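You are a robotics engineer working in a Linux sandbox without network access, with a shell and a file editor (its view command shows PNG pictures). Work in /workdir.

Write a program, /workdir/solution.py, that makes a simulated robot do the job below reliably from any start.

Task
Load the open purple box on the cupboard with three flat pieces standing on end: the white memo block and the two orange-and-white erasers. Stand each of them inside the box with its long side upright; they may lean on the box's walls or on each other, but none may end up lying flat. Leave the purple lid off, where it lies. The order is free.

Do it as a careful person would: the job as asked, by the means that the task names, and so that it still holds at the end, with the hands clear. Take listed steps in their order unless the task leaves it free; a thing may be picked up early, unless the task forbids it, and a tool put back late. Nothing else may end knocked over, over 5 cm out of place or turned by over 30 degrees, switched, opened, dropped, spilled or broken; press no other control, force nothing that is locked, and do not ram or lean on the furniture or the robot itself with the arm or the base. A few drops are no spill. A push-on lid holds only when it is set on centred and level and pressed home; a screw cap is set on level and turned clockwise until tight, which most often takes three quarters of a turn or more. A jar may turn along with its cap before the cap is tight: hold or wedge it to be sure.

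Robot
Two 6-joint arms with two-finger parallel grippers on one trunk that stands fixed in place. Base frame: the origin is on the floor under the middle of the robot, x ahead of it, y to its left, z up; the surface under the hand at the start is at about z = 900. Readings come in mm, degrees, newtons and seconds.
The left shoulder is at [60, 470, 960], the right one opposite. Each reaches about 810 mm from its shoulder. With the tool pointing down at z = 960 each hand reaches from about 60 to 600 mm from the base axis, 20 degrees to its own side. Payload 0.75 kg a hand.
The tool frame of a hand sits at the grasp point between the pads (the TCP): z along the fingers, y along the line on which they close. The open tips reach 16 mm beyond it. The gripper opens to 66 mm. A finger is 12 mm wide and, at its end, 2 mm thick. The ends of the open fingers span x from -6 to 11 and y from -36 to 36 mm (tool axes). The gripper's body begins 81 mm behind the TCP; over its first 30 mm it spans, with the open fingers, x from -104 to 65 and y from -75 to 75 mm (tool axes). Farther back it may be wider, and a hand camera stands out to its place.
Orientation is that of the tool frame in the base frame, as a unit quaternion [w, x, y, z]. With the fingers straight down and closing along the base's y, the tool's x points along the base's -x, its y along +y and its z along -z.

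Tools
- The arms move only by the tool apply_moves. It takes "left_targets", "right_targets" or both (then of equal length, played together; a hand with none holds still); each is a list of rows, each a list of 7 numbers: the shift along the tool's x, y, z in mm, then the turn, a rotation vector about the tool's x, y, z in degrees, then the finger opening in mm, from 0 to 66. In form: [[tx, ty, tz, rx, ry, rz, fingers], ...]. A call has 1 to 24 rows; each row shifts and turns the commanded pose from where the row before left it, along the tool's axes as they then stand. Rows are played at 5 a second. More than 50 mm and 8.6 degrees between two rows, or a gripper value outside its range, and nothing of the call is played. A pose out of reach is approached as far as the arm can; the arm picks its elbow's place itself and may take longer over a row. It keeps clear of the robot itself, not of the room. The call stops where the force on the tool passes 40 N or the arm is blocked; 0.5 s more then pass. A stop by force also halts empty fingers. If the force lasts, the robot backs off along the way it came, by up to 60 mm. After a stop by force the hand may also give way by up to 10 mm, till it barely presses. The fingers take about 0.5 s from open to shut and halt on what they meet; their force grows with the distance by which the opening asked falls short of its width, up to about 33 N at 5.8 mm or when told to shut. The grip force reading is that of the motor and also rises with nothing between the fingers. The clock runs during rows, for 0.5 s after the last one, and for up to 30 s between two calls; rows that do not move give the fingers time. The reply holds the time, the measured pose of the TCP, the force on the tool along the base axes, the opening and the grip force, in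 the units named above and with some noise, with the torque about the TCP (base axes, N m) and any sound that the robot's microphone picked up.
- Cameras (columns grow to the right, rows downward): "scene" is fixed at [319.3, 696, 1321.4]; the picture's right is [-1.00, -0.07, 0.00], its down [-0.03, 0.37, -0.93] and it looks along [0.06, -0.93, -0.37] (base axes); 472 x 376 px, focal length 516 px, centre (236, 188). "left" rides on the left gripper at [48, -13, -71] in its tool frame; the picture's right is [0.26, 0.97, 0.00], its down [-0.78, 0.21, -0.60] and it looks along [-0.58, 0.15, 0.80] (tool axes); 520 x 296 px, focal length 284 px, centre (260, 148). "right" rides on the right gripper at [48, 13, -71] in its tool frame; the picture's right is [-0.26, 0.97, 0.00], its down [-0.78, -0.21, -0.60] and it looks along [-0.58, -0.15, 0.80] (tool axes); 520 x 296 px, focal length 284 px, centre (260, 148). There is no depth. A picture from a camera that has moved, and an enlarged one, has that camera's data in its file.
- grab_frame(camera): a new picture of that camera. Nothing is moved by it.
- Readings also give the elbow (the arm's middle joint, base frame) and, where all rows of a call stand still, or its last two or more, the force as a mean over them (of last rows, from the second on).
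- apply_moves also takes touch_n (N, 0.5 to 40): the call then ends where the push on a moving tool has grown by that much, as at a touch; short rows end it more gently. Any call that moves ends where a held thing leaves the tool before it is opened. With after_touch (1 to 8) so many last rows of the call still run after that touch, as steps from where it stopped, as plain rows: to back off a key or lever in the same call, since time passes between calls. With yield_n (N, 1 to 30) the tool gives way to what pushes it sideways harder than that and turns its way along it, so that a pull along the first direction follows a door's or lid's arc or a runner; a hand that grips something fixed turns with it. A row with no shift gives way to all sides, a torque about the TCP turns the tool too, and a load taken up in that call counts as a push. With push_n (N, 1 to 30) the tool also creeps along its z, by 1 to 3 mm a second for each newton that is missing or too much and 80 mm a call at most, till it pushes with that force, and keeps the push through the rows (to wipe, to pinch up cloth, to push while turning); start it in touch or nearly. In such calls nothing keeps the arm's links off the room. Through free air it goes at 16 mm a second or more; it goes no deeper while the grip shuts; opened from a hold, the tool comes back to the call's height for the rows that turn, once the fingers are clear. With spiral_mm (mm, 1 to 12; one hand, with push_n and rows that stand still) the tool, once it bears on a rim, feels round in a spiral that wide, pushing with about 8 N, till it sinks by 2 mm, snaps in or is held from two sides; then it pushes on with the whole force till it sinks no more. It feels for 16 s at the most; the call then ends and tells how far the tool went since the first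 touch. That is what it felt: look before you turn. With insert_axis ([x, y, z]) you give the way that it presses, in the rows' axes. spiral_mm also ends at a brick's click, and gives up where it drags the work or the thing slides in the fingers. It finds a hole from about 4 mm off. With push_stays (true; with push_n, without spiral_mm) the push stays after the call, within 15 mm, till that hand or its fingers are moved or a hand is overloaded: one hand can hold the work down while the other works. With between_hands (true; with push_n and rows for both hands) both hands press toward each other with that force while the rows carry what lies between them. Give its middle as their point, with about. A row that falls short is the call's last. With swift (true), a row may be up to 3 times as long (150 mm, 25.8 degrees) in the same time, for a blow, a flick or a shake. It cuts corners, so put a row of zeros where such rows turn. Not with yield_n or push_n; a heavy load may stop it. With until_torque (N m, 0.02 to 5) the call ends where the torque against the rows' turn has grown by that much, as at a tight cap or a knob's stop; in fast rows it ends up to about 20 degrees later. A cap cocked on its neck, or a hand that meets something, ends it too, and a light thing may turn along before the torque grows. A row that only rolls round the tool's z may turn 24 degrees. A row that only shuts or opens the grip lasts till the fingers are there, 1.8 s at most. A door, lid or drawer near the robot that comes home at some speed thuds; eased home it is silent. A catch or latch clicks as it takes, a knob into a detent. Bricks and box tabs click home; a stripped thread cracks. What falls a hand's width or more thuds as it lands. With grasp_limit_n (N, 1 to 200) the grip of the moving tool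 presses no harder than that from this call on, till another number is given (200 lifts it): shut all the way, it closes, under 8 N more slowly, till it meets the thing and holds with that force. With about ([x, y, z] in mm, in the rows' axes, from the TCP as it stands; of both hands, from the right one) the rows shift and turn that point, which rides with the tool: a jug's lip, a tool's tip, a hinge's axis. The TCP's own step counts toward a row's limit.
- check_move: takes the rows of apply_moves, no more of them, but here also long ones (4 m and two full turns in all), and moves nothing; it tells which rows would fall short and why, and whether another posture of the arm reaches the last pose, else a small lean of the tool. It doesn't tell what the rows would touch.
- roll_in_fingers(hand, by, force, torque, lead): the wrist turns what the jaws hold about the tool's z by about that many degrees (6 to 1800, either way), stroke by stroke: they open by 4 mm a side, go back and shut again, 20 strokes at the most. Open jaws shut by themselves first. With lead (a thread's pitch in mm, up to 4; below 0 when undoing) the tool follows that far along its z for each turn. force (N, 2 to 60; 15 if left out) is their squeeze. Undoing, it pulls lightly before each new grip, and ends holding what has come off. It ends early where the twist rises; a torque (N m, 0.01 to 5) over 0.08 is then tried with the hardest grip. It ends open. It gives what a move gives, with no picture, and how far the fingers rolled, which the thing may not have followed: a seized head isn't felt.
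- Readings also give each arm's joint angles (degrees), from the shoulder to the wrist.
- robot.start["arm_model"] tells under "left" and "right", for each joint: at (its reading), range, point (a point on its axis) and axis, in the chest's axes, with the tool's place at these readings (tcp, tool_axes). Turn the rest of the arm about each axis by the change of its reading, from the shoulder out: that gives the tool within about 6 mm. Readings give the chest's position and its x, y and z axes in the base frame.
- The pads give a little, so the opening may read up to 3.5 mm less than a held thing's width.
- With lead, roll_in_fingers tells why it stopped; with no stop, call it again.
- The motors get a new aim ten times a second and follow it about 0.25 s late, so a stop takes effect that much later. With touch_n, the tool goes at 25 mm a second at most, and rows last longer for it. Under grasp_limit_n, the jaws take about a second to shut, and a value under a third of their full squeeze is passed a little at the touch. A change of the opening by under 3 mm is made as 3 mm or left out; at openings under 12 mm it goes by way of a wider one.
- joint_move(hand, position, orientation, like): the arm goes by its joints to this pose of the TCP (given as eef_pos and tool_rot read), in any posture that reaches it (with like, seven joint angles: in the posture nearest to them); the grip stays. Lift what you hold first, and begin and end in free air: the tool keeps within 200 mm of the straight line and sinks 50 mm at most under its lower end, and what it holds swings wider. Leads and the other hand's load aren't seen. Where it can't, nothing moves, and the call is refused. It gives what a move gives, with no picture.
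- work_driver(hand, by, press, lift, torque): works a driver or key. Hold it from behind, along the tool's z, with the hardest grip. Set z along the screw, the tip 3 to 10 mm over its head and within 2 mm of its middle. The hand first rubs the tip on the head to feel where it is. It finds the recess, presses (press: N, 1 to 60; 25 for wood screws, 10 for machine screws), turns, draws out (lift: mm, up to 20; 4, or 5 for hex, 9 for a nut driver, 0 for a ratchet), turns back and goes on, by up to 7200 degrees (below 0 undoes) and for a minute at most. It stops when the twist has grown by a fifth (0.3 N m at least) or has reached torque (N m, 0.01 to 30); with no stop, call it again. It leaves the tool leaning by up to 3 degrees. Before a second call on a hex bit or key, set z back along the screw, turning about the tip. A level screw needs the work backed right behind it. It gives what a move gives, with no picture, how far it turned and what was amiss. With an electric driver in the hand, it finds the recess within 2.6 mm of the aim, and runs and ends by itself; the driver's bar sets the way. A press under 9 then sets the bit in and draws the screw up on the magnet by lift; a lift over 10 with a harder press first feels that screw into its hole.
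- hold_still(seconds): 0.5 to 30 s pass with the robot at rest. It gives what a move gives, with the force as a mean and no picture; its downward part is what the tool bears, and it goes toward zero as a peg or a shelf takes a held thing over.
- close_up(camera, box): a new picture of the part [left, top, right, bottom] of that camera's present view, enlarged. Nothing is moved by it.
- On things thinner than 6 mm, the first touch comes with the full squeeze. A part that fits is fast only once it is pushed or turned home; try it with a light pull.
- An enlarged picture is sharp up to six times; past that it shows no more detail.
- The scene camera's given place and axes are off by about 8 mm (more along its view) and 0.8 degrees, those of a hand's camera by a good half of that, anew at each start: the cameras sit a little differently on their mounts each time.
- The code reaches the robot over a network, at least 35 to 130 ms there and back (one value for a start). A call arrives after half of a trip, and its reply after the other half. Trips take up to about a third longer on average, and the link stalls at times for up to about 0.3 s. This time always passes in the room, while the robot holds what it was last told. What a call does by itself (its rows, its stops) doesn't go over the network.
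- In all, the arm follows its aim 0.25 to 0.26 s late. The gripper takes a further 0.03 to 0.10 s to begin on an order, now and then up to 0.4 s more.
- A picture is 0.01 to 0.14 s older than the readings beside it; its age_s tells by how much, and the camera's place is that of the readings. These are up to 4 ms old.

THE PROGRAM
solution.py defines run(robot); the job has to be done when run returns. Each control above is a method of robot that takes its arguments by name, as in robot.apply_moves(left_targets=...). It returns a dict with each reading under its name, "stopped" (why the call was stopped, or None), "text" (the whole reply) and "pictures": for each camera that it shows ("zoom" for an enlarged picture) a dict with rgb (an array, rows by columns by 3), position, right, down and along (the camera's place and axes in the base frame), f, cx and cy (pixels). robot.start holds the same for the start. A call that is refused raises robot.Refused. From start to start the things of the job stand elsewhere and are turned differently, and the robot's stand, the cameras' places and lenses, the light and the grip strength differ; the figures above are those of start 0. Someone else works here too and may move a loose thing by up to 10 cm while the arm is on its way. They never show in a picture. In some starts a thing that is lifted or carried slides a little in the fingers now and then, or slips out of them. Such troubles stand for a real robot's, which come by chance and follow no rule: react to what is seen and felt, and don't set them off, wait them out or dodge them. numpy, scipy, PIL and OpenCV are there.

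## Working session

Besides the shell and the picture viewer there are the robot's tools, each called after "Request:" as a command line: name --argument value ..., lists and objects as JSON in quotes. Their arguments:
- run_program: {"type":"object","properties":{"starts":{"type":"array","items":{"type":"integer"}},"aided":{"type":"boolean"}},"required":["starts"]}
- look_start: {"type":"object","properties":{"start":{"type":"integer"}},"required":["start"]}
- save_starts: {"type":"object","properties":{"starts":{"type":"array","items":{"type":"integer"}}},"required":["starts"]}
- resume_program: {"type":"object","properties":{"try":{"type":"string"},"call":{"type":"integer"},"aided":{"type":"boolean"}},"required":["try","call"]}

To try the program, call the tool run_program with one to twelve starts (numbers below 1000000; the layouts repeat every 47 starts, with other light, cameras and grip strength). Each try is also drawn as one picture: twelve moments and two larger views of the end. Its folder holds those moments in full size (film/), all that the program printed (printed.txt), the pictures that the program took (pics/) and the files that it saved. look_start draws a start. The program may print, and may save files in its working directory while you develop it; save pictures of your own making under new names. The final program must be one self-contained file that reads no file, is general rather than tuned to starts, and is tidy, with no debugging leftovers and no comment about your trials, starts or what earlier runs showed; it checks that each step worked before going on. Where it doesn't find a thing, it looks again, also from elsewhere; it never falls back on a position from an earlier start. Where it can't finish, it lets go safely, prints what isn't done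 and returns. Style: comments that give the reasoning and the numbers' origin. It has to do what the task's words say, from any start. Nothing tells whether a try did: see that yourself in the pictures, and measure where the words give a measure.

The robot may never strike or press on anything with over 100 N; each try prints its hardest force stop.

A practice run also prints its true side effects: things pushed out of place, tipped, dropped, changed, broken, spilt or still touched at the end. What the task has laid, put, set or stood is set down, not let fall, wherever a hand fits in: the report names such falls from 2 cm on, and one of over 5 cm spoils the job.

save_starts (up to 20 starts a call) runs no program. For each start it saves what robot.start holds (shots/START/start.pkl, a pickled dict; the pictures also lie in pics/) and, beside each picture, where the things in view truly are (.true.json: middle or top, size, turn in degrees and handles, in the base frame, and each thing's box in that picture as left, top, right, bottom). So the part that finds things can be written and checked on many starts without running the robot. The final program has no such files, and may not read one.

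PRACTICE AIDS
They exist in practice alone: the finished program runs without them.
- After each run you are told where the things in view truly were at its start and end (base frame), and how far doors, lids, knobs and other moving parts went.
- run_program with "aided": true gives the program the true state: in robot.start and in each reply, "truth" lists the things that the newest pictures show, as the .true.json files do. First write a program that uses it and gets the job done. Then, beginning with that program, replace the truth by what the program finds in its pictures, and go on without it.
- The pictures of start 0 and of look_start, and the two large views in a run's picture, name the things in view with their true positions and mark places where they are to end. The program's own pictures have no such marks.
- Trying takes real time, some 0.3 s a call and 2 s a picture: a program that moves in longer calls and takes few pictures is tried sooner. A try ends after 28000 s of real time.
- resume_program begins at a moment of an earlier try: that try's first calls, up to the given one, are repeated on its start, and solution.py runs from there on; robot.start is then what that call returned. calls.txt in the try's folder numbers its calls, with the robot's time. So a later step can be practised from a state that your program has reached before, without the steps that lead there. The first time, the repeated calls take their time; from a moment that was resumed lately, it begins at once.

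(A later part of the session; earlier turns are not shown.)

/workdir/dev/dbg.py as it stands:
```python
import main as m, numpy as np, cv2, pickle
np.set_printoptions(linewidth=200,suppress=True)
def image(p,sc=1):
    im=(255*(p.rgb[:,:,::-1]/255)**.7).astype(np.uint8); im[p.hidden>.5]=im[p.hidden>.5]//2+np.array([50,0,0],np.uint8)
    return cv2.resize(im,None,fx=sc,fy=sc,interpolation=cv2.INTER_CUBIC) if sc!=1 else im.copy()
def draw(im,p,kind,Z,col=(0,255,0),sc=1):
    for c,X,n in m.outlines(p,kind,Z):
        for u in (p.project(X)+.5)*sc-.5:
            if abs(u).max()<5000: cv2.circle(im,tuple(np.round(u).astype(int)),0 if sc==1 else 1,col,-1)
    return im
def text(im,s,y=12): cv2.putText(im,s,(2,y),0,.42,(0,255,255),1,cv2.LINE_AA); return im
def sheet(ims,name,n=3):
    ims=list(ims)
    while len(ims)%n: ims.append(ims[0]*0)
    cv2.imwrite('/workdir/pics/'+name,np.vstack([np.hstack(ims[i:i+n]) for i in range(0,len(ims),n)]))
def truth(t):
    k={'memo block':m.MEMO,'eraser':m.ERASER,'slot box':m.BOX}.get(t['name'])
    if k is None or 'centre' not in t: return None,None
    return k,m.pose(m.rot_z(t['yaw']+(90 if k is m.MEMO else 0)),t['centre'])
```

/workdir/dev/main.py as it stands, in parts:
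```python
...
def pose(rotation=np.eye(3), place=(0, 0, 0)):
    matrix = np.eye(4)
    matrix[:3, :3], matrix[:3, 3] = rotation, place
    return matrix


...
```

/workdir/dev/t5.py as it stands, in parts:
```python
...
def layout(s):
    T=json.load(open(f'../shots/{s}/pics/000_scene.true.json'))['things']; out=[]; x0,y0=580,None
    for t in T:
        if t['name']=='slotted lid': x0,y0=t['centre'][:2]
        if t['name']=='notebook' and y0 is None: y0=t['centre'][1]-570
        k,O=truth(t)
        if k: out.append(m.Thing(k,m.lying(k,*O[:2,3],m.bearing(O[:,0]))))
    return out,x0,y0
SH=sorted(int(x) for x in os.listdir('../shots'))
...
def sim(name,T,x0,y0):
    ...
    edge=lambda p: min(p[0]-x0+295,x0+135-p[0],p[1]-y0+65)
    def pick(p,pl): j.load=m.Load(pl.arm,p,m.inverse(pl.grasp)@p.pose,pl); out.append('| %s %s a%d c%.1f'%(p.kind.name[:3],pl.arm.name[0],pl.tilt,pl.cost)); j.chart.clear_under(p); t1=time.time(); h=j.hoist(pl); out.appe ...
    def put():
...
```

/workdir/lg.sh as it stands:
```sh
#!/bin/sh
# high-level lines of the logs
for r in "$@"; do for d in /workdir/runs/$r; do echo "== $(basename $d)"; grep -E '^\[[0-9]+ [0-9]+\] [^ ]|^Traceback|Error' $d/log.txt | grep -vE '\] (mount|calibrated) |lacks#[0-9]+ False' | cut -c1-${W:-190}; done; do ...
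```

Request:
run_program --starts '[147,151,158,165,141,168]'

```text
start 147: the program ran to its end; ended at 523 s after 410 calls; force stops 0; side effects: none; picture: runs/040_start147/film.png
truly, at the start (base frame, mm): memo block middle [613.0, 254.0, 907.0], turned 153.0 degrees; eraser middle [461.0, 275.0, 906.0], turned -37.0 degrees; eraser middle [338.0, -12.0, 906.0], turned 99.0 degrees; slot box middle [499.0, 42.0, 929.0], turned 9.0 degrees; notebook middle [580.0, 430.0, 906.0], turned 90.0 degrees; slotted lid middle [580.0, -140.0, 904.0], turned 0.0 degrees; book middle [543.0, 576.0, 1017.0], turned -90.0 degrees; book middle [543.0, 613.0, 1017.0], turned -90.0 degrees
truly, at the end (base frame, mm): memo block middle [613.0, 254.0, 907.0], turned 153.0 degrees; slot box top [498.0, 43.0, 904.0], turned 10.0 degrees; eraser middle [491.0, 41.0, 910.0], turned -81.0 degrees; eraser middle [338.0, -12.0, 906.0], turned 99.0 degrees; book middle [543.0, 576.0, 1017.0], turned -90.0 degrees; book middle [543.0, 613.0, 1017.0], turned -90.0 degrees; notebook middle [580.0, 430.0, 906.0], turned 90.0 degrees; book middle [543.0, 650.0, 1017.0], turned -90.0 degrees
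Trouble: neither arm can get at the eraser.
Trouble: neither arm can get at the eraser.
Trouble: neither arm can get at the eraser.
Trouble: neither arm can get at the eraser.
Trouble: neither arm can get at the eraser.
Trouble: neither arm can get at the eraser.
Not done: not standing in the box: memo block, eraser, eraser.
done t 523.4 calls 410

start 151: the program ran to its end; ended at 928 s after 817 calls; force stops 0; side effects: none; picture: runs/040_start151/film.png
truly, at the start (base frame, mm): memo block middle [628.0, 239.0, 907.0], turned 43.0 degrees; eraser middle [392.0, 10.0, 906.0], turned -116.0 degrees; eraser middle [455.0, -172.0, 906.0], turned -20.0 degrees; glue stick middle [380.0, 650.0, 948.0], turned 0.0 degrees; book middle [543.0, 650.0, 1017.0], turned -90.0 degrees; book middle [543.0, 613.0, 1017.0], turned -90.0 degrees; book middle [543.0, 576.0, 1017.0], turned -90.0 degrees; slot box middle [509.0, 33.0, 929.0], turned 19.0 degrees; slotted lid middle [580.0, -140.0, 904.0], turned 0.0 degrees; notebook middle [580.0, 430.0, 906.0], turned 90.0 degrees
truly, at the end (base frame, mm): memo block middle [517.0, 32.0, 945.0], turned -140.0 degrees; eraser middle [493.0, 62.0, 935.0], turned 15.0 degrees; eraser middle [533.0, 12.0, 910.0], turned 27.0 degrees; glue stick middle [380.0, 650.0, 948.0], turned 0.0 degrees; book middle [543.0, 576.0, 1017.0], turned -90.0 degrees; book middle [543.0, 613.0, 1017.0], turned -90.0 degrees; notebook middle [580.0, 430.0, 906.0], turned 90.0 degrees; book middle [543.0, 650.0, 1017.0], turned -90.0 degrees
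truly, parts that move: right cupboard door slides from 0 (shut) to 335 (open) mm: 0 at the start, 0 to 0 on the way, 0 at the end
Trouble: the right arm stopped in row 7 (right hand): the held thing left the tool; the commanded pose is now the measured one.
Trouble: the right arm stopped in row 3 (right hand): the held thing left the tool; the commanded pose is now the measured one.
Trouble: the memo block does not go down into the box.
Trouble: the left arm stopped in row 1 (left hand): the held thing left the tool; the commanded pose is now the measured one.
Trouble: the memo block does not go down into the box.
Trouble: the left arm stopped in row 4 (left hand): the held thing left the tool; the commanded pose is now the measured one.
All three pieces were stood in the box. The last look did not show one eraser.
done t 928.4 calls 817

start 158: the program ran to its end; ended at 509 s after 457 calls; force stops 0; side effects: none; picture: runs/040_start158/film.png
truly, at the start (base frame, mm): memo block middle [407.0, 183.0, 907.0], turned -78.0 degrees; slot box top [617.0, -23.0, 904.0], turned 148.0 degrees; eraser middle [506.0, 168.0, 906.0], turned 45.0 degrees; eraser middle [398.0, -224.0, 906.0], turned 94.0 degrees; slotted lid middle [580.0, -190.0, 904.0], turned 0.0 degrees; slot box middle [617.0, -23.0, 929.0], turned 148.0 degrees; notebook middle [580.0, 380.0, 906.0], turned 90.0 degrees
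truly, at the end (base frame, mm): memo block middle [407.0, 183.0, 907.0], turned -78.0 degrees; slot box top [613.0, -26.0, 904.0], turned 149.0 degrees; eraser middle [506.0, 168.0, 906.0], turned 45.0 degrees; eraser middle [608.0, -28.0, 910.0], turned 68.0 degrees; glue stick middle [380.0, 600.0, 948.0], turned 0.0 degrees; book middle [543.0, 526.0, 1017.0], turned -90.0 degrees; book middle [543.0, 563.0, 1017.0], turned -90.0 degrees; book middle [543.0, 600.0, 1017.0], turned -90.0 degrees; notebook middle [580.0, 380.0, 906.0], turned 90.0 degrees
Trouble: neither arm can get at the eraser.
Trouble: neither arm can get at the eraser.
Trouble: neither arm can get at the eraser.
Trouble: neither arm can get at the eraser.
Trouble: neither arm can get at the eraser.
Trouble: neither arm can get at the eraser.
Not done: not standing in the box: memo block, eraser, eraser.
done t 508.7 calls 457

start 165: the program ran to its end; ended at 561 s after 462 calls; force stops 0; side effects: none; picture: runs/040_start165/film.png
truly, at the start (base frame, mm): memo block middle [679.0, 124.0, 907.0], turned -174.0 degrees; slot box top [612.0, -25.0, 904.0], turned -10.0 degrees; eraser middle [526.0, 123.0, 906.0], turned -76.0 degrees; eraser middle [451.0, -133.0, 906.0], turned -74.0 degrees; slotted lid middle [580.0, -190.0, 904.0], turned 0.0 degrees; slot box middle [612.0, -25.0, 929.0], turned -10.0 degrees; notebook middle [580.0, 380.0, 906.0], turned 90.0 degrees
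truly, at the end (base frame, mm): memo block middle [679.0, 124.0, 907.0], turned -174.0 degrees; slot box top [610.0, -27.0, 904.0], turned -9.0 degrees; eraser middle [526.0, 123.0, 906.0], turned -76.0 degrees; eraser middle [589.0, -23.0, 910.0], turned -124.0 degrees; glue stick middle [380.0, 600.0, 948.0], turned 0.0 degrees; book middle [543.0, 526.0, 1017.0], turned -90.0 degrees; book middle [543.0, 563.0, 1017.0], turned -90.0 degrees; book middle [543.0, 600.0, 1017.0], turned -90.0 degrees; notebook middle [580.0, 380.0, 906.0], turned 90.0 degrees; slotted lid middle [578.0, -192.0, 904.0], turned -3.0 degrees
Trouble: the right arm stopped in row 5 (right hand): the held thing left the tool; the commanded pose is now the measured one.
Trouble: neither arm can get at the eraser.
Trouble: neither arm can get at the eraser.
Trouble: neither arm can get at the eraser.
Trouble: neither arm can get at the eraser.
Trouble: neither arm can get at the eraser.
Trouble: neither arm can get at the eraser.
Not done: not standing in the box: memo block, eraser, eraser.
done t 561.0 calls 462

start 141: the program ran to its end; ended at 518 s after 415 calls; force stops 0; side effects: none; picture: runs/040_start141/film.png
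truly, at the start (base frame, mm): memo block middle [479.0, 24.0, 907.0], turned 42.0 degrees; eraser middle [353.0, 144.0, 906.0], turned 24.0 degrees; eraser middle [429.0, -72.0, 906.0], turned 106.0 degrees; slot box middle [540.0, -116.0, 929.0], turned 82.0 degrees; slotted lid middle [580.0, -240.0, 904.0], turned 0.0 degrees; notebook middle [580.0, 330.0, 906.0], turned 90.0 degrees
truly, at the end (base frame, mm): memo block middle [479.0, 24.0, 907.0], turned 42.0 degrees; eraser middle [563.0, -123.0, 910.0], turned 83.0 degrees; eraser middle [429.0, -72.0, 906.0], turned 106.0 degrees; book middle [543.0, 476.0, 1017.0], turned -90.0 degrees; notebook middle [580.0, 330.0, 906.0], turned 90.0 degrees; slotted lid middle [580.0, -240.0, 904.0], turned 0.0 degrees
Trouble: neither arm can get at the eraser.
Trouble: neither arm can get at the eraser.
Trouble: neither arm can get at the eraser.
Trouble: neither arm can get at the eraser.
Trouble: neither arm can get at the eraser.
Trouble: neither arm can get at the eraser.
Not done: not standing in the box: memo block, eraser, eraser.
done t 518.1 calls 415

start 168: the program ran to its end; ended at 1199 s after 1146 calls; force stops 0; side effects: none; picture: runs/040_start168/film.png
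truly, at the start (base frame, mm): memo block middle [420.0, 262.0, 907.0], turned 21.0 degrees; eraser middle [460.0, 70.0, 906.0], turned -42.0 degrees; eraser middle [463.0, -108.0, 906.0], turned -133.0 degrees; slotted lid middle [580.0, -90.0, 904.0], turned 0.0 degrees
truly, at the end (base frame, mm): memo block middle [433.0, 241.0, 941.0], turned 9.0 degrees; eraser middle [680.0, 97.0, 935.0], turned -101.0 degrees; notebook middle [580.0, 480.0, 906.0], turned 90.0 degrees
truly, parts that move: right cupboard door slides from 0 (shut) to 335 (open) mm: 0 at the start, 0 to 0 on the way, 0 at the end
Trouble: the eraser is no longer where it was.
Trouble: the left arm stopped in row 6 (left hand): the held thing left the tool; the commanded pose is now the measured one.
Trouble: the left arm stopped in row 3 (left hand): the held thing left the tool; the commanded pose is now the measured one.
Trouble: the left arm stopped in row 3 (left hand): the held thing left the tool; the commanded pose is now the measured one.
Trouble: the memo block does not go down into the box.
Trouble: the left arm stopped in row 8 (left hand): the held thing left the tool; the commanded pose is now the measured one.
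Trouble: a piece is nowhere to be seen.
Trouble: a piece is nowhere to be seen.
Trouble: a piece is nowhere to be seen.
Trouble: a piece is nowhere to be seen.
Trouble: a piece is nowhere to be seen.
Trouble: a piece is nowhere to be seen.
Not done: not standing in the box: memo block.
done t 1199.2 calls 1146
```

```bash
cd /workdir; echo > dev/mode.txt; sed -i 's/j.chart.clear_under(p)/j.chart.clear_under(p,j.box)/' dev/t5.py; for s in 147 158 165 141; do grep -E 'fallen#|TOPPL' runs/040_start$s/log.txt; done; W=170 ./lg.sh 040_start151 040_start168 | grep -v hoist; cat dev/show.py; cat dev/t5.py
```

```text
[175 204] TOPPLING
[194 223] fallen#80 True 0.82/1.00 [492.1  43.  910.9] yaw -80.3 tilt 3.6
[171 191] TOPPLING
[189 210] fallen#78 False None [632.9   5.6 934.5] yaw -37.6 tilt 90.0
[197 213] fallen#84 False 0.64/0.89 [633.5   5.  935.4] yaw -100.0 tilt 89.8
[207 221] fallen#90 True 0.81/1.00 [614.2 -27.3 906.8] yaw 68.2 tilt 2.9
[194 238] TOPPLING
[213 255] fallen#84 False 0.69/0.92 [610.8   6.4 934.5] yaw -152.9 tilt 90.5
[221 259] fallen#90 False 0.38/1.00 [610.1   6.8 935.5] yaw -156.0 tilt 90.1
[231 267] fallen#96 False 0.70/0.93 [609.9   5.4 934.6] yaw -114.6 tilt 90.1
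[241 275] fallen#102 False 0.60/1.00 [609.3   6.  935. ] yaw 45.5 tilt 89.9
[249 282] fallen#108 False 0.69/1.00 [609.4   5.6 934.5] yaw -147.0 tilt 90.3
[259 290] fallen#114 True 0.87/0.90 [587.5 -21.6 911.9] yaw -123.9 tilt 0.4
[186 220] TOPPLING
[205 238] fallen#83 False 0.58/1.00 [570.  -80.8 933.6] yaw -66.2 tilt 89.4
[213 242] fallen#89 True 0.87/1.00 [ 566.  -120.3  912. ] yaw 83.6 tilt 1.3
== 040_start151
[49 50] LOOK FAILED #16 box
[95 101] LOOK FAILED #36 eraser
[141 143] PICK eraser right -1 35 cost 0.5
[164 182] STOP time_s: 182.5
[164 182] TROUBLE in send the right arm stopped in row 7 (right hand): the held thing left the tool; the commanded pose is now the measured one
[164 182] RECOVER 
[174 194] PICK eraser right 1 35 cost 0.5
[192 223] hold#75 True 0.97/0.85 [-2.8 -0.6  2.5  1.1 -1.9  1.9] at [ 457.  -168.1  905.8] yaw -22.3 tilt 0.4 w 21.0 
[198 230] hold#77 True 0.72/0.71 [-2.4 -0.6  3.  -0.9 -0.7 -0.8] at [ 435.7  -69.9 1020. ] yaw -21.2 tilt 1.3 w 21.0 
[210 245] LOOK FAILED #85 box
[218 256] lowered [ 1.   0.4  2.1  0.4 -0.3 -0.1]
[220 261] TOPPLING
[220 261] let go [539.7  29.6 947.2] yaw 23.7 tilt 102.5 q [74. 35.]
[231 275] standing#90 False eras 0.30/1.00 [549.7  30.5 933.4] lean 1
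[237 281] standing#94 False eras None [549.3  30.8 933.5] lean 1
[239 281] fallen#96 False 0.70/1.00 [549.3  30.8 933.5] yaw -92.0 tilt 89.7
[245 284] standing#100 False eras None [548.6  30.6 933.9] lean 1
[247 284] fallen#102 False 0.69/1.00 [548.6  30.6 933.9] yaw -133.4 tilt 89.1
[255 292] standing#106 False eras 0.30/1.00 [549.7  30.4 933.9] lean 1
[257 292] fallen#108 False 0.74/1.00 [549.7  30.4 933.9] yaw -173.8 tilt 89.4
[265 301] standing#112 False eras None [548.8  30.3 933.5] lean 1
[267 301] fallen#114 False 0.69/1.00 [548.8  30.3 933.5] yaw -173.2 tilt 89.0
[273 307] standing#118 False eras None [549.4  30.2 934.1] lean 1
[275 307] fallen#120 False 0.72/1.00 [549.4  30.2 934.1] yaw -150.7 tilt 88.9
[283 316] standing#124 False eras None [548.7  30.1 933.8] lean 1
[285 316] fallen#126 False 0.72/1.00 [548.7  30.1 933.8] yaw -143.6 tilt 88.9
[291 322] inspected, unseen []
[291 322] PUT done 
[291 322] PICK eraser right -1 35 cost 2.2
[311 349] STOP time_s: 349.3
[311 349] TROUBLE in send the right arm stopped in row 3 (right hand): the held thing left the tool; the commanded pose is now the measured one
[311 349] RECOVER 
[321 361] PICK eraser right -1 35 cost 2.2
[360 408] lowered [-0.7  1.   1.4  0.5 -0.1  0.2]
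[360 408] let go [494.9  65.9 935.9] yaw 85.1 tilt 87.0 q [52. 50.]
[369 416] PUT done 
[369 416] PICK memo block left -1 35 cost 0.3
[418 470] BLOCKED [-11.8   1.1  67.2   0.    0.2   0.1]
[427 489] hold#188 True 0.99/0.81 [ 1.9  0.1  3.8 -0.   6.9  0.1] at [ 495.3  113.8 1030.6] yaw 138.2 tilt 94.7 w 57.0 
[443 504] BLOCKED [-6.2  9.4 66.8 -0.1 -0.3  0.3]
[450 522] hold#199 True 0.99/0.81 [ 1.6  0.1  3.7 -0.1  5.6 -0.2] at [ 492.9  147.5 1029. ] yaw 150.7 tilt 93.0 w 57.0 
[466 537] BLOCKED [-11.    2.2  70.1  -0.3  -0.1   0. ]
[467 539] TROUBLE in put the memo block does not go down into the box
[467 539] RECOVER 
[468 540] LAY [604.2 268.4 919.1]
[482 561] lowered [ 1.9  0.6 -8.7 -0.2 -0.6  0.4]
[482 561] let go [630.5 243.9 907.4] yaw 134.1 tilt 11.9 q [82. 41.]
[491 572] PICK memo block left -1 25 cost 2.2
[508 591] STOP time_s: 591.4
[508 591] TROUBLE in send the left arm stopped in row 1 (left hand): the held thing left the tool; the commanded pose is now the measured one
[508 591] RECOVER 
[515 600] PICK memo block left -1 25 cost 2.2
[550 641] hold#238 True 0.98/0.80 [-6.3  0.5  3.2 -1.2 -0.5 -0.7] at [ 507.5   35.7 1005.4] yaw -6.8 tilt 87.4 w 57.0 
[562 655] BLOCKED [-11.3   6.7  66.1   0.   -0.    0. ]
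[573 666] hold#249 True 0.99/0.80 [-6.4 -0.3  2.7  0.3 -0.9  0.3] at [ 512.7   22.1 1003.7] yaw 11.5 tilt 86.3 w 57.0 
[583 677] BLOCKED [-11.2  -1.7  68.9  -0.    0.2   0.3]
[604 698] BLOCKED [-11.2  -0.6  70.   -0.3  -0.3  -0.2]
[605 700] TROUBLE in put the memo block does not go down into the box
[605 700] RECOVER 
[606 702] LAY [600.8 276.6 919.4]
[619 722] lowered [ 1.6 -1.2 -1.6 -0.8 -0.6  0.7]
[619 722] let go [631.  242.7 907.1] yaw 131.5 tilt 2.0 q [74. 52.]
[628 733] PICK memo block left -1 35 cost 4.1
[643 752] STOP time_s: 751.8
[643 752] TROUBLE in send the left arm stopped in row 4 (left hand): the held thing left the tool; the commanded pose is now the measured one
[643 752] RECOVER 
[650 760] PICK memo block left -1 35 cost 4.0
[679 802] hold#291 True 0.99/0.82 [ 0.1  0.4  3.4 -0.2  3.8 -0.3] at [ 503.8  120.8 1028.2] yaw 120.4 tilt 91.8 w 57.0 
[694 816] lowered [ 1.6 -2.  -0.3 -1.  -0.6  0.5]
[694 816] let go [518.6  34.7 945.4] yaw -37.8 tilt 89.2 q [84. 22.]
[703 825] PUT done 
[709 828] standing#305 False eras None [537.9  31.4 936.3] lean 11
[710 828] fallen#306 False None [537.9  31.4 936.3] yaw -6.3 tilt 99.4
[720 835] standing#314 False eras None [538.3  30.2 936.3] lean 11
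[721 835] fallen#315 False None [538.3  30.2 936.3] yaw -6.5 tilt 99.7
[729 843] standing#319 False eras None [538.7  31.9 936.5] lean 11
[730 843] fallen#320 False None [538.7  31.9 936.5] yaw -8.2 tilt 99.4
[738 851] standing#324 False eras None [538.3  30.7 936.2] lean 10
[739 851] fallen#325 False None [538.3  30.7 936.2] yaw -5.5 tilt 99.0
[745 857] standing#329 False eras None [538.2  31.2 936.2] lean 11
[746 857] fallen#330 False None [538.2  31.2 936.2] yaw -6.7 tilt 99.5
[754 865] standing#334 False eras None [538.8  30.8 935.3] lean 11
[755 865] fallen#335 False None [538.8  30.8 935.3] yaw -3.8 tilt 100.2
[761 868] standing#339 False eras None [538.7  31.  936. ] lean 11
[762 868] fallen#340 False None [538.7  31.  936. ] yaw -5.4 tilt 99.7
[770 876] standing#344 False eras None [539.2  30.6 935.3] lean 11
[771 876] fallen#345 False None [539.2  30.6 935.3] yaw -3.0 tilt 99.8
[779 884] standing#349 False eras None [538.9  30.9 935.3] lean 11
[780 884] fallen#350 False None [538.9  30.9 935.3] yaw -2.8 tilt 99.6
[786 891] standing#354 False eras None [539.1  30.6 935.7] lean 11
[787 891] fallen#355 False None [539.1  30.6 935.7] yaw -8.2 tilt 99.3
[813 922] inspected, unseen ['eraser']
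== 040_start168
[76 76] LOOK FAILED #29 eraser
[118 115] PICK eraser left 1 35 cost 2.2
[127 131] LOOK FAILED #48 eraser
[127 131] TROUBLE in pick the eraser is no longer where it was
[127 131] RECOVER 
[133 138] PICK eraser left 1 35 cost 2.2
[154 164] STOP time_s: 163.5
[154 164] TROUBLE in send the left arm stopped in row 6 (left hand): the held thing left the tool; the commanded pose is now the measured one
[154 164] RECOVER 
[187 197] PICK eraser right -1 20 cost 0.0
[209 230] LAY [442.2 -85.1 919.6]
[219 246] lowered [ 1.2 -0.7 -0.2 -0.1 -0.3  0. ]
[219 246] let go [ 462.8 -101.9  905.8] yaw 141.1 tilt 0.8 q [56. 83.]
[227 254] PICK eraser left -1 35 cost 2.2
[271 303] lowered [ 0.6 -0.   0.2  0.1 -0.7 -0.3]
[273 308] TOPPLING
[273 308] let go [663.4  58.8 947.9] yaw 141.1 tilt 106.2 q [70. 11.]
[284 322] standing#107 False eras None [666.2  52.3 934.6] lean 1
[290 324] standing#111 False eras None [665.8  53.8 938.1] lean 1
[292 324] fallen#113 False 0.75/0.91 [665.8  53.8 938.1] yaw -99.9 tilt 89.4
[298 330] standing#117 False eras None [666.5  52.1 934. ] lean 1
[300 330] fallen#119 False 0.77/0.92 [666.5  52.1 934. ] yaw -85.9 tilt 89.2
[308 339] standing#123 False eras None [666.4  52.1 936. ] lean 0
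[310 339] fallen#125 False 0.39/1.00 [666.4  52.1 936. ] yaw 165.1 tilt 90.2
[318 346] standing#129 False eras None [665.6  52.  933.9] lean 1
[320 346] fallen#131 False 0.79/0.97 [665.6  52.  933.9] yaw -122.1 tilt 89.8
[326 352] standing#135 False eras None [665.5  52.5 935. ] lean 1
[328 352] fallen#137 False 0.77/1.00 [665.5  52.5 935. ] yaw -108.7 tilt 89.5
[336 360] standing#141 False eras None [666.3  52.1 934. ] lean 1
[337 360] fallen#142 False None [666.3  52.1 934. ] yaw -102.8 tilt 89.5
[343 364] standing#146 False eras None [666.   52.7 934. ] lean 1
[344 364] fallen#147 False None [666.   52.7 934. ] yaw -104.8 tilt 89.5
[350 369] standing#151 False eras None [666.1  52.  934.7] lean 1
[352 369] fallen#153 False 0.57/0.98 [666.1  52.  934.7] yaw -108.3 tilt 89.7
[378 400] inspected, unseen ['eraser']
[378 400] PUT done 
[404 423] PICK eraser left 1 0 cost 0.8
[426 450] LAY [412.2 170.  917.5]
[436 463] lowered [ 1.6 -1.8 -1.5 -0.4 -0.4 -0.3]
[436 463] let go [432.3 167.9 905.6] yaw -0.7 tilt 0.2 q [84. 70.]
[444 472] PICK eraser left 1 35 cost 2.3
[458 491] hold#191 True 0.94/0.66 [-1.9  0.1  2.6 -0.6 -0.6 -0.4] at [434.6 168.5 905.1] yaw 0.6 tilt 1.0 w 21.0 
[460 494] STOP time_s: 494.3
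[460 494] TROUBLE in send the left arm stopped in row 3 (left hand): the held thing left the tool; the commanded pose is now the measured one
[460 494] RECOVER 
[467 503] PICK eraser left 1 35 cost 2.3
[483 525] hold#201 True 0.98/0.65 [-1.5 -0.4  2.5  0.1 -0.3  0.6] at [423.5 170.1 904.9] yaw 1.0 tilt 0.8 w 21.0 
[485 528] STOP time_s: 528.5
[485 528] TROUBLE in send the left arm stopped in row 3 (left hand): the held thing left the tool; the commanded pose is now the measured one
[485 528] RECOVER 
[492 538] PICK eraser left 1 35 cost 2.3
[512 566] hold#213 True 0.93/0.65 [-1.6  0.4  2.2 -0.3 -0.5 -0.2] at [ 453.1  149.3 1023.8] yaw 3.2 tilt 1.5 w 21.0 
[542 599] BLOCKED [-6.5 12.4 66.   0.3  0.2  0.1]
[565 631] lowered [ 1.3  1.4  0.9 -0.  -0.9  0.1]
[565 631] let go [677.7  98.7 935.7] yaw -3.0 tilt 90.9 q [48. 38.]
[574 639] PUT done 
[574 639] PICK memo block left 1 35 cost 1.3
[604 686] hold#251 True 1.00/0.82 [ 0.8  0.2  1.8 -0.4  3.2 -0.4] at [ 601.3  161.2 1030.5] yaw -42.1 tilt 91.1 w 57.1 
[620 700] BLOCKED [-10.4   6.   68.3   0.2  -0.3  -0.1]
[641 719] BLOCKED [-12.3   0.5  67.4   0.    0.1  -0.1]
[648 736] hold#273 True 0.96/0.82 [-0.6  0.5  7.4 -0.5  7.  -0.7] at [ 654.7  213.  1025.2] yaw -43.6 tilt 94.4 w 57.1 
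[667 752] hold#281 True 0.72/0.79 [ 1.3 -1.1  0.8  1.8  2.3  0.8] at [654.1  97.9 956.8] yaw 20.8 tilt 91.0 w 57.1 
[668 755] BLOCKED [-12.8   6.9  67.1   0.2   0.4  -0.1]
[669 757] TROUBLE in put the memo block does not go down into the box
[669 757] RECOVER 
[670 758] LAY [428.9 232.4 919.8]
[675 765] hold#283 True 1.00/0.82 [-2.4  0.9  3.5 -1.8  0.6 -0.1] at [ 393.9  282.4 1017.9] yaw 111.7 tilt 13.5 w 57.1 
[681 774] lowered [  0.4   0.  -17.9  -0.3  -0.5   0.2]
[681 774] let go [413.9 270.6 898.1] yaw 112.0 tilt 13.6 q [ 61. 108.]
[690 785] PICK memo block left 1 30 cost 3.7
[706 812] STOP time_s: 811.7
[706 812] TROUBLE in send the left arm stopped in row 8 (left hand): the held thing left the tool; the commanded pose is now the measured one
[706 812] RECOVER 
[782 881] RECOVER 
[853 943] RECOVER 
[927 1006] RECOVER 
[999 1069] RECOVER 
[1070 1131] RECOVER 
[1142 1194] RECOVER 
"show.py run ids... [run ids...]: pictures with their fits"
from dbg import *
import sys
KINDS={k.name:k for k in(m.BOX,m.MEMO,m.ERASER)}
def load(run): return pickle.load(open(f'/workdir/runs/{run}/log.pkl','rb'))
def pic(d):
    p=m.Picture(d['shot'],d['cast']); p.hidden=d['hidden'].astype(np.float32); p.camera=d['camera']; p.joints=d['joints']; return p
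if __name__=='__main__':
    ims=[]
    for a in sys.argv[1:]:
        if 'start' in a: L=load(a); continue
        x=a.split('-')
        for i in range(int(x[0]),int(x[-1])+1):
            if i>=len(L['pics']): continue
            p=pic(L['pics'][i]); im=image(p); s='#%d c%d'%(i,L['pics'][i]['call'])
            for f in [f for f in L['fits'] if f['id']==i][:3]:
                k=KINDS[f['kind']]; draw(im,p,k,f['guess'],(0,0,255))
                if f['fit']: draw(im,p,k,f['fit'][0]); s+=' %.2f/%.2f'%f['fit'][2:4]
                else: s+=' None'
            ims.append(text(im,s))
    sheet(ims,'m1.png')
"offline planner: shown layouts (no args) or random ones (seed range)"
from dbg import *
import os,json,time,sys
class R: pass
START=pickle.load(open('../shots/0/start.pkl','rb'))
def chart(x0,y0):
    c=m.Chart.__new__(m.Chart); xs,ys=np.meshgrid(*(np.arange(a,b,3) for a,b in m.AREA.T))
    b=(xs>x0-295)&(xs<x0+135)&(ys>y0-65)&~((abs(xs-x0)<54)&(abs(ys-y0)<55))&~((abs(xs-580)<110)&(abs(ys-y0-570)<82))
    c.bare=b.astype(np.uint8); return c
def layout(s):
    T=json.load(open(f'../shots/{s}/pics/000_scene.true.json'))['things']; out=[]; x0,y0=580,None
    for t in T:
        if t['name']=='slotted lid': x0,y0=t['centre'][:2]
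        if t['name']=='notebook' and y0 is None: y0=t['centre'][1]-570
        k,O=truth(t)
        if k: out.append(m.Thing(k,m.lying(k,*O[:2,3],m.bearing(O[:,0]))))
    return out,x0,y0
SH=sorted(int(x) for x in os.listdir('../shots'))
def rand(seed):
    g=np.random.default_rng(seed); T,x0,y0=layout(SH[seed%len(SH)]); c=chart(x0,y0)
    while 1:
        N=[m.Thing(t.kind,m.lying(t.kind,*(t.pose[:2,3]+g.uniform(-1,1,2)*(25 if t.kind is m.BOX else 50)),g.uniform(0,360))) for t in T]
        if all(c.is_bare(m.carry(t.pose,m.cuboid(t.kind.size+10))) for t in N) and all(m.distance_to(m.carry(a.pose,m.edge_points(m.cuboid(a.kind.size),4)),b).min()>15 and np.linalg.norm((a.pose-b.pose)[:2,3])>(60 if m.BOX.name in(a.kind.name,b.kind.name) else 30) for a in N for b in N if a is not b): return N,x0,y0
def sim(name,T,x0,y0):
    r=R(); r.start=START; j=m.Job(r); out=[name,'box%s'%[t for t in T if t.kind is m.BOX][0].pose[:2,3].round()]; t0=time.time()
    j.box=[t for t in T if t.kind is m.BOX][0]; j.pieces=[t for t in T if t.kind is not m.BOX]
    init=' '.join('%s%s%.0f'%(t.kind.name[0],t.pose[:2,3].round(),m.bearing(t.pose[:,0])) for t in T)
    for a in j.arms: a.calibrated=True
    def mk():
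        j.chart=chart(x0,y0)
        for t in j.things(): m.fill_hull(j.chart.bare,(m.carry(t.pose,m.cuboid(t.kind.size+6))[:,:2]-m.AREA[0])/3,0)
    j.make_chart=mk; mk()
    edge=lambda p: min(p[0]-x0+295,x0+135-p[0],p[1]-y0+65)
    def pick(p,pl): j.load=m.Load(pl.arm,p,m.inverse(pl.grasp)@p.pose,pl); out.append('| %s %s a%d c%.1f'%(p.kind.name[:3],pl.arm.name[0],pl.tilt,pl.cost)); j.chart.clear_under(p,j.box); t1=time.time(); h=j.hoist(pl); out.append('E%.0f>%.0f(%.0f,%.1fs)'%(edge(p.pose[:3,3]),edge((h[-1]@j.load.hold)[:3,3]),np.linalg.norm((h[-1]-pl.over)[:2,3]),time.time()-t1))
    def put():
        a,p,h,e=j.load; e=e.end; u=m.best_put(a,p.kind,h,m.stands(p.kind,e,j.box,j.standing()),j.things())
        if u is None: raise m.Trouble('no put')
        sg=m.pose(m.rot_y(8),m.PINCH-m.rot_y(8)@m.PINCH+(0,0,4))@h
        v=m.best_put(a,p.kind,sg,m.stands(p.kind,e,j.box,j.standing()),j.things())
        if v is None: out.append('SAGFAIL')
        out.append('@%.0f'%(m.rot_z(u.stand.heading)[:,0]@(u.stand.place-j.box.pose)[:3,3]))
        p.pose=u.stand.place; ln=np.degrees(np.arccos(abs(p.pose[2,0]))); p.pose=j.on_foot(p); p.standing=True; j.load=None; out.append('h%.0f l%.0f q%.0f/%.0f'%(u.stand.heading,ln,*a.solve(u.down)[[2,4]]))
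    def lay(pl): pl=pl.grasp@j.load.hold; j.load.piece.pose=pl; j.load=None; out.append('LAY%s%.0f'%(pl[:2,3].round(),m.bearing(pl[:,0])))
    def draw(p,pl): out.append('| %s %s %s%s c%.1f'%('HOOK' if np.allclose((pl.place-p.pose)[:2,3],(pl.finish-pl.start)[:2,3]) else 'PRESS',p.kind.name[:3],pl.arm.name[0],(pl.place-p.pose)[:2,3].round(),pl.cost)); p.pose=pl.place
    j.pick,j.put,j.lay,j.draw=pick,put,lay,draw
    try:
        for i in range(12):
            w=[p for p in j.pieces if not p.standing]
            if not w: break
            j.advance(w)
        else: raise m.Trouble('loop')
    except m.Trouble as e: out.append('FAIL %s %s'%(e,init))
    print(*out,'%.0fs'%(time.time()-t0),flush=True)
if __name__=='__main__':
    if sys.argv[1]=='s':
        for s in (map(int,sys.argv[2:]) if sys.argv[2:] else SH): sim(str(s),*layout(s))
    else:
        for s in map(int,sys.argv[2:]): sim('r%d'%s,*rand(s))
```

```bash
cd /workdir; awk -F'[][ ]' '$2>=700 && $2<=712' runs/040_start168/log.txt | cut -c1-200; grep -n "standing#1[23]" runs/040_start151/log.txt | cut -c1-150; cd dev; python3 show.py 040_start151 95-96 102 108 114 040_start165 84 96 108 114 040_start168 113 131 040_start147 80; cat t14.py
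```

```text
[701 806]  seen#291 left memo block 0.98/0.88 spot 12 dc 1.4 [412.6 273.1 907.1] yaw 111.6 tilt 0.3 d [ 0.2  0.4 -0.2]
[702 807]   grip left 0 57.1 23.0
[704 807]  hold#293 True 0.99/0.81 [ 0.7 -0.3 -0.   0.1  0.1  0.8] at [412.4 272.4 906.8] yaw 111.1 tilt 0.1 w 57.1 
[705 809]   move left [426.1 238.8 939.9] err [-0.1 -0.6 -0.5 -0.1 -0.3  0. ] q [ -39.   36.   65.   16.  104. -148.] F [-14.3, 13.1, -3.5]
[705 809] hoist [[426.0, 239.0, 1040.0]] 0.0s
[706 812] STOP time_s: 811.7
[706 812]   text stopped in row 8 (left hand): the held thing left the tool; the commanded pose is now the measured one
[706 812] TROUBLE in send the left arm stopped in row 8 (left hand): the held thing left the tool; the commanded pose is now the measured one
[706 812] RECOVER 
[708 814]   move left [ 416.2  245.5 1060. ] err [-2.3  1.2  8.8 -0.6 -0.8  0. ] q [ -40.   31.   48.   19.  124. -141.] F [19.9, -16.9, 6.0]
[709 816]   grip left 66.0 65.8 0.0
[711 821]   jump left [ 451.1  206.8 1152.3] q [-49.  -1.  90.  46.  59. 122.] dq [-0.1  1.   0.6 -0.  -0.1  0.2]
194:[283 316] standing#124 False eras None [548.7  30.1 933.8] lean 1
198:[291 322]  standing#130 True eras 0.61/1.00 [538.2  30.3 935.4] lean 11
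import glob,re,sys,pickle,numpy as np, main as m
rows=[]
for f in sorted(glob.glob('/workdir/runs/0*/log.txt')):
    run=f.split('/')[-2]
    if not(25<=int(run[:3])) or run.startswith('032'): continue
    cur=None
    for l in open(f):
        g=re.match(r'\[(\d+) (\d+)\] +(.*)',l)
        if not g: continue
        c,t,s=int(g[1]),int(g[2]),g[3]
        if s.startswith('PICK'):
            w=s.replace('memo block','memo').split(); cur=dict(run=run,kind=w[1],arm=w[2],end=w[3],tilt=w[4],grip=None,out='',holds=[])
        elif cur and re.match(r'grip \w+ 0 ',s): cur['grip']=(c,t,s.split()[3:]); rows.append(cur)
        elif cur and cur['grip']:
            if s.startswith('hold#'):
                v=re.search(r'\[([^\]]*)\]',s)[1].split(); v=np.array(v,float)
                cur['holds'].append(('F' if 'False' in s else '')+'%.0f/%.0f@%d'%(np.linalg.norm(v[:3]),v[4],t-cur['grip'][1]))
            if 'left the tool' in s and 'TROUBLE' in s: cur['out']='SLIP +%d calls +%ds %s'%(c-cur['grip'][0],t-cur['grip'][1],re.search(r'row \d+',s) and re.search(r'row \d+',s)[0]); cur=None
            elif 'not in the fingers' in s: cur['out']='GONE +%d'%(c-cur['grip'][0]); cur=None
            elif s.startswith('let go'): cur=None
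for r in rows: print(r['run'],r['kind'][:4],r['arm'][0],r['end'],r['tilt'],r['grip'][2][1],' '.join(r['holds'][1:]),r['out'])
import collections
c=collections.Counter((r['kind'],r['arm'],bool(r['out'])) for r in rows); print(sorted(c.items()))
c=collections.Counter((r['kind'],r['end'],bool(r['out'])) for r in rows); print(sorted(c.items()))
c=collections.Counter((r['kind'],r['tilt'],bool(r['out'])) for r in rows); print(sorted(c.items()))
```

View /workdir/pics/m1.png

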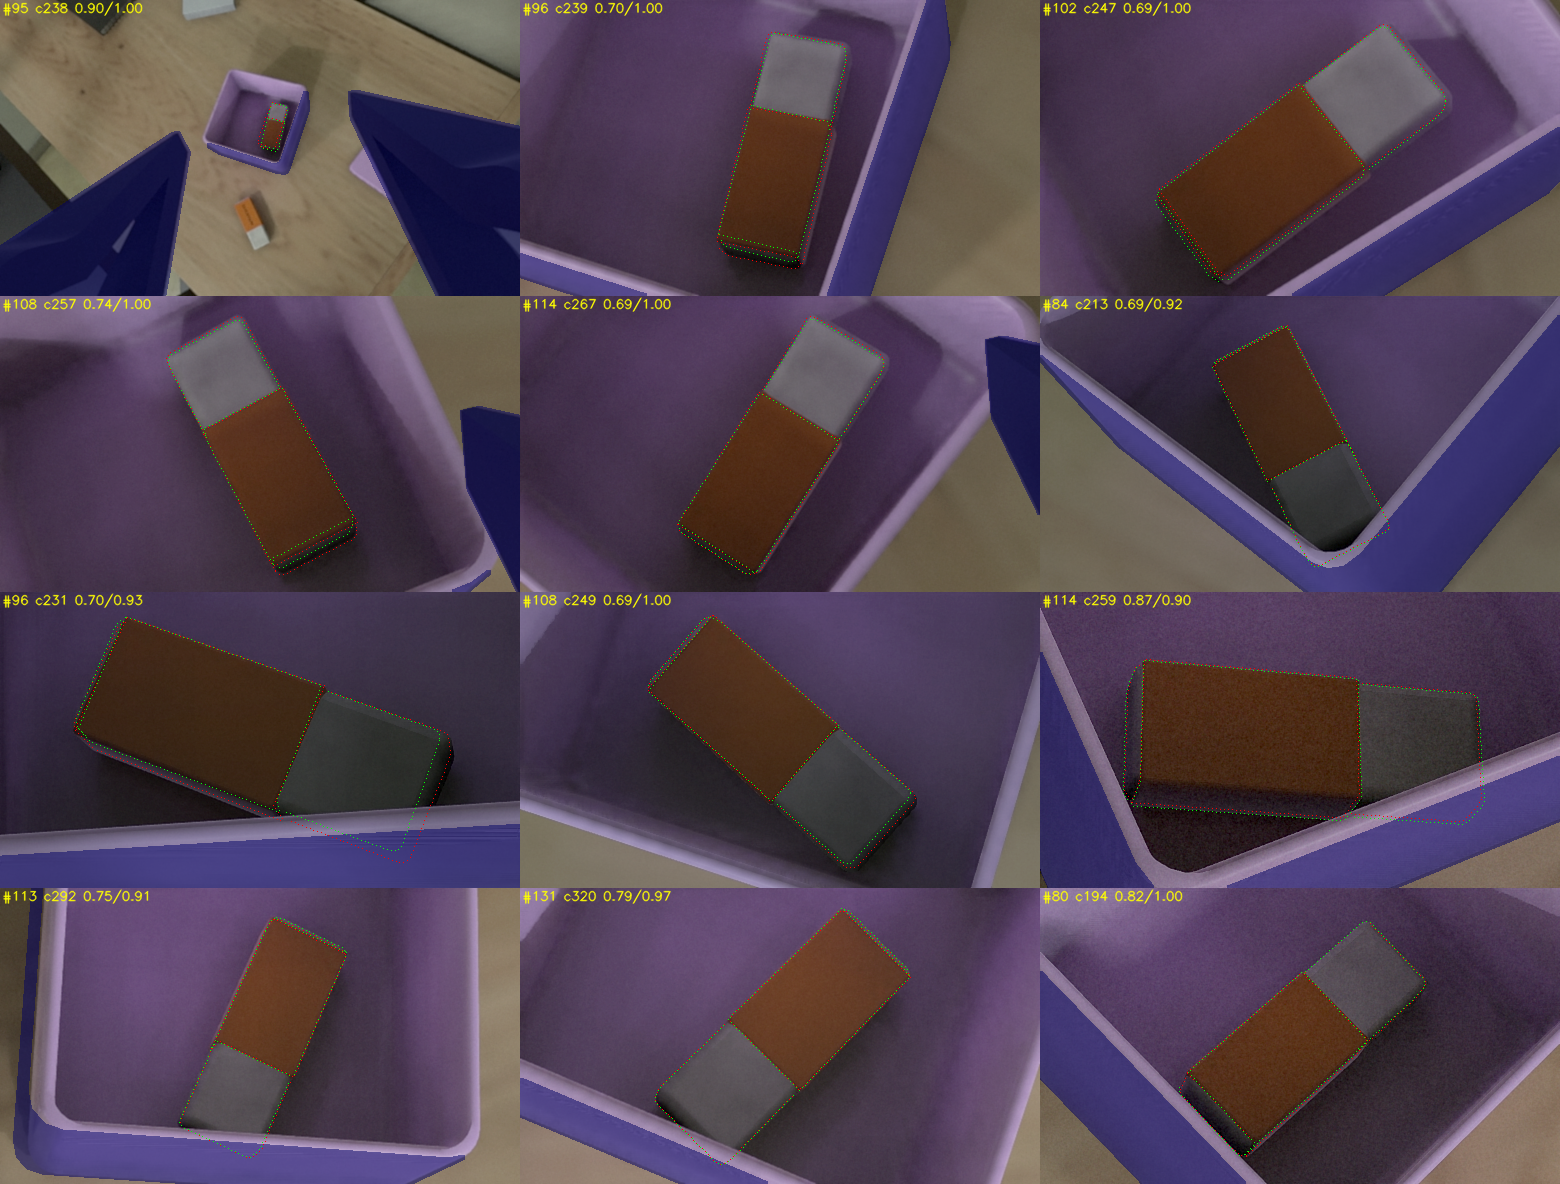

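```bash
cd /workdir/dev; python3 t14.py | grep -E 'SLIP|GONE'; grep -h 'standing#' ../runs/0{29,30,31,33}_*/log.txt | grep True | awk '{print $5,$6}' | sort | awk '{printf "%s %s; ",substr($1,1,1),$2}'; echo; python3 - <<'EOF'
from t5 import *
out=[]
for s in SH:
    T,_,_=layout(s); b=[t for t in T if t.kind is m.BOX][0].pose[:2,3]
    out.append(min(np.linalg.norm(b-(60,470)),np.linalg.norm(b-(60,-470))))
print(np.sort(np.round(out)))
EOF
```

```text
026_start64 eras r 1 30 26.1  SLIP +4 calls +5s row 7
027_start64 eras r -1 30 25.5  SLIP +3 calls +3s row 4
029_start22 eras r -1 40 25.7  SLIP +4 calls +4s row 3
029_start22 memo l 1 30 25.8  SLIP +4 calls +4s row 6
029_start23 eras r 1 35 25.6  SLIP +5 calls +6s row 7
029_start23 eras r 1 35 25.5  SLIP +6 calls +7s row 6
029_start24 eras r -1 35 25.7  SLIP +4 calls +4s row 7
029_start26 memo l -1 40 26.8  SLIP +4 calls +3s row 3
030_start148 memo l 1 35 26.3  SLIP +3 calls +4s row 4
030_start152 eras r -1 35 26.3  SLIP +5 calls +6s row 7
031_start160 eras l -1 35 26.3  SLIP +5 calls +5s row 9
031_start161 memo l 1 35 25.7  SLIP +3 calls +3s row 4
031_start163 eras r 1 35 26.2  SLIP +3 calls +3s row 4
031_start163 eras r -1 40 25.7  SLIP +5 calls +4s row 1
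031_start163 eras r -1 40 25.3  SLIP +5 calls +4s row 1
031_start163 eras r -1 40 25.7  SLIP +5 calls +6s row 10
031_start165 eras r -1 35 26.0  SLIP +5 calls +4s row 1
039_start71 eras r -1 35 25.8  SLIP +4 calls +3s row 1
040_start151 eras r -1 35 26.1  SLIP +5 calls +5s row 7
040_start151 eras r -1 35 26.2  SLIP +4 calls +3s row 3
040_start151 memo l -1 25 25.0  SLIP +5 calls +3s row 1
040_start151 memo l -1 35 26.0  SLIP +3 calls +3s row 4
040_start165 eras r -1 35 26.1  SLIP +6 calls +7s row 5
040_start168 eras l 1 35 23.5  SLIP +5 calls +6s row 6
040_start168 eras l 1 35 22.8  SLIP +4 calls +3s row 3
040_start168 eras l 1 35 23.5  SLIP +4 calls +3s row 3
040_start168 memo l 1 30 23.0  SLIP +4 calls +5s row 8
e 0.61/0.75; e 0.62/0.64; e 0.63/0.54; e 0.65/1.00; e 0.66/0.87; e 0.66/1.00; e 0.66/1.00; e 0.67/0.51; e 0.67/0.91; e 0.67/1.00; e 0.68/0.35; e 0.68/1.00; e 0.70/0.55; e 0.70/1.00; e 0.70/1.00; e 0.70/1.00; e 0.72/0.77; e 0.72/1.00; e 0.73/0.30; e 0.73/0.46; e 0.73/0.61; e 0.73/1.00; e 0.73/1.00; e 0.73/1.00; e 0.74/0.74; e 0.74/1.00; e 0.74/1.00; e 0.74/1.00; e 0.75/1.00; e 0.76/1.00; e 0.77/0.73; e 0.77/0.96; e 0.77/1.00; e 0.77/1.00; e 0.78/0.59; e 0.78/0.66; e 0.78/1.00; e 0.79/0.49; e 0.79/0.53; e 0.79/0.58; e 0.79/0.59; e 0.79/1.00; e 0.79/1.00; e 0.79/1.00; e 0.79/1.00; e 0.79/1.00; e 0.79/1.00; e 0.79/1.00; e 0.80/0.48; e 0.80/0.53; e 0.80/1.00; e 0.80/1.00; e 0.80/1.00; e 0.81/0.52; e 0.81/0.66; e 0.81/0.68; e 0.81/1.00; e 0.81/1.00; e 0.81/1.00; e 0.81/1.00; e 0.81/1.00; e 0.81/1.00; e 0.81/1.00; e 0.82/0.52; e 0.82/0.57; e 0.82/0.92; e 0.82/0.94; e 0.82/1.00; e 0.82/1.00; e 0.82/1.00; e 0.82/1.00; e 0.83/1.00; e 0.84/0.30; e 0.84/0.67; e 0.85/0.63; e 0.85/0.63; e 0.85/1.00; e 0.85/1.00; e 0.85/1.00; e 0.85/1.00; e 0.86/0.39; e 0.86/0.80; e 0.86/1.00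; e 0.87/0.57; e 0.87/0.77; e 0.87/0.79; e 0.87/1.00; e 0.87/1.00; e 0.87/1.00; e 0.88/0.65; e 0.88/0.76; e 0.88/1.00; e 0.88/1.00; e 0.89/0.52; e 0.89/0.55; e 0.89/1.00; e 0.90/0.48; e 0.90/0.61; e 0.90/0.66; e 0.90/1.00; e 0.90/1.00; e 0.90/1.00; e 0.91/0.34; e 0.91/0.64; e 0.91/0.80; e 0.91/0.85; e 0.91/1.00; e 0.91/1.00; e 0.91/1.00; e 0.92/0.28; e 0.92/0.32; e 0.92/0.47; e 0.92/0.63; e 0.92/1.00; e 0.92/1.00; e 0.94/0.52; e 0.94/1.00; e 0.94/1.00; e 0.95/0.27; e 0.95/0.38; e 0.95/1.00; e 0.95/1.00; e 0.96/1.00; e 0.96/1.00; e 0.97/0.27; e 0.97/0.31; e 0.97/1.00; e 0.97/1.00; e 0.98/0.30; e 0.98/0.35; e 0.98/0.48; e 0.98/1.00; e 0.99/0.51; e 1.00/0.31; e 1.00/0.33; e 1.00/0.36; e 1.00/0.36; e 1.00/0.39; e 1.00/0.50; e 1.00/0.53; m 0.60/0.76; m 0.62/0.67; m 0.64/0.67; m 0.64/0.85; m 0.65/0.70; m 0.65/0.72; m 0.65/0.75; m 0.66/0.54; m 0.66/0.71; m 0.66/0.72; m 0.68/0.51; m 0.68/0.66; m 0.68/0.69; m 0.68/0.80; m 0.68/0.83; m 0.69/0.59; m 0.70/0.56; m 0.70/0.66; m 0.70/0.74; m 0.72/0.67; m 0.72/0.74; m 0.72/0.85; m 0.72/0.86; m 0.72/0.90; m 0.73/0.67; m 0.73/0.68; m 0.73/0.83; m 0.74/0.63; m 0.75/0.55; m 0.76/0.57; m 0.76/0.82; m 0.76/0.88; m 0.77/0.58; m 0.77/0.82; m 0.78/0.99; m 0.79/0.78; m 0.80/0.56; m 0.80/0.65; m 0.80/0.72; m 0.81/0.55; m 0.81/0.60; m 0.81/0.61; m 0.82/0.90; m 0.82/0.93; m 0.82/1.00; m 0.83/0.75; m 0.84/0.55; m 0.84/0.83; m 0.84/0.87; m 0.85/0.62; m 0.85/0.88; m 0.86/0.65; m 0.86/0.66; m 0.86/0.72; m 0.86/0.87; m 0.86/0.90; m 0.86/0.92; m 0.87/0.61; m 0.87/0.79; m 0.87/0.85; m 0.88/0.62; m 0.88/0.62; m 0.89/0.50; m 0.89/1.00; m 0.90/0.52; m 0.90/0.62; m 0.92/0.43; m 0.92/0.60; m 0.92/0.66; m 0.92/0.84; m 0.95/0.72; m 0.95/0.73; 
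[583. 596. 613. 627. 629. 641. 656. 662. 669. 689. 689. 690. 691. 704. 714. 741. 743.]
```

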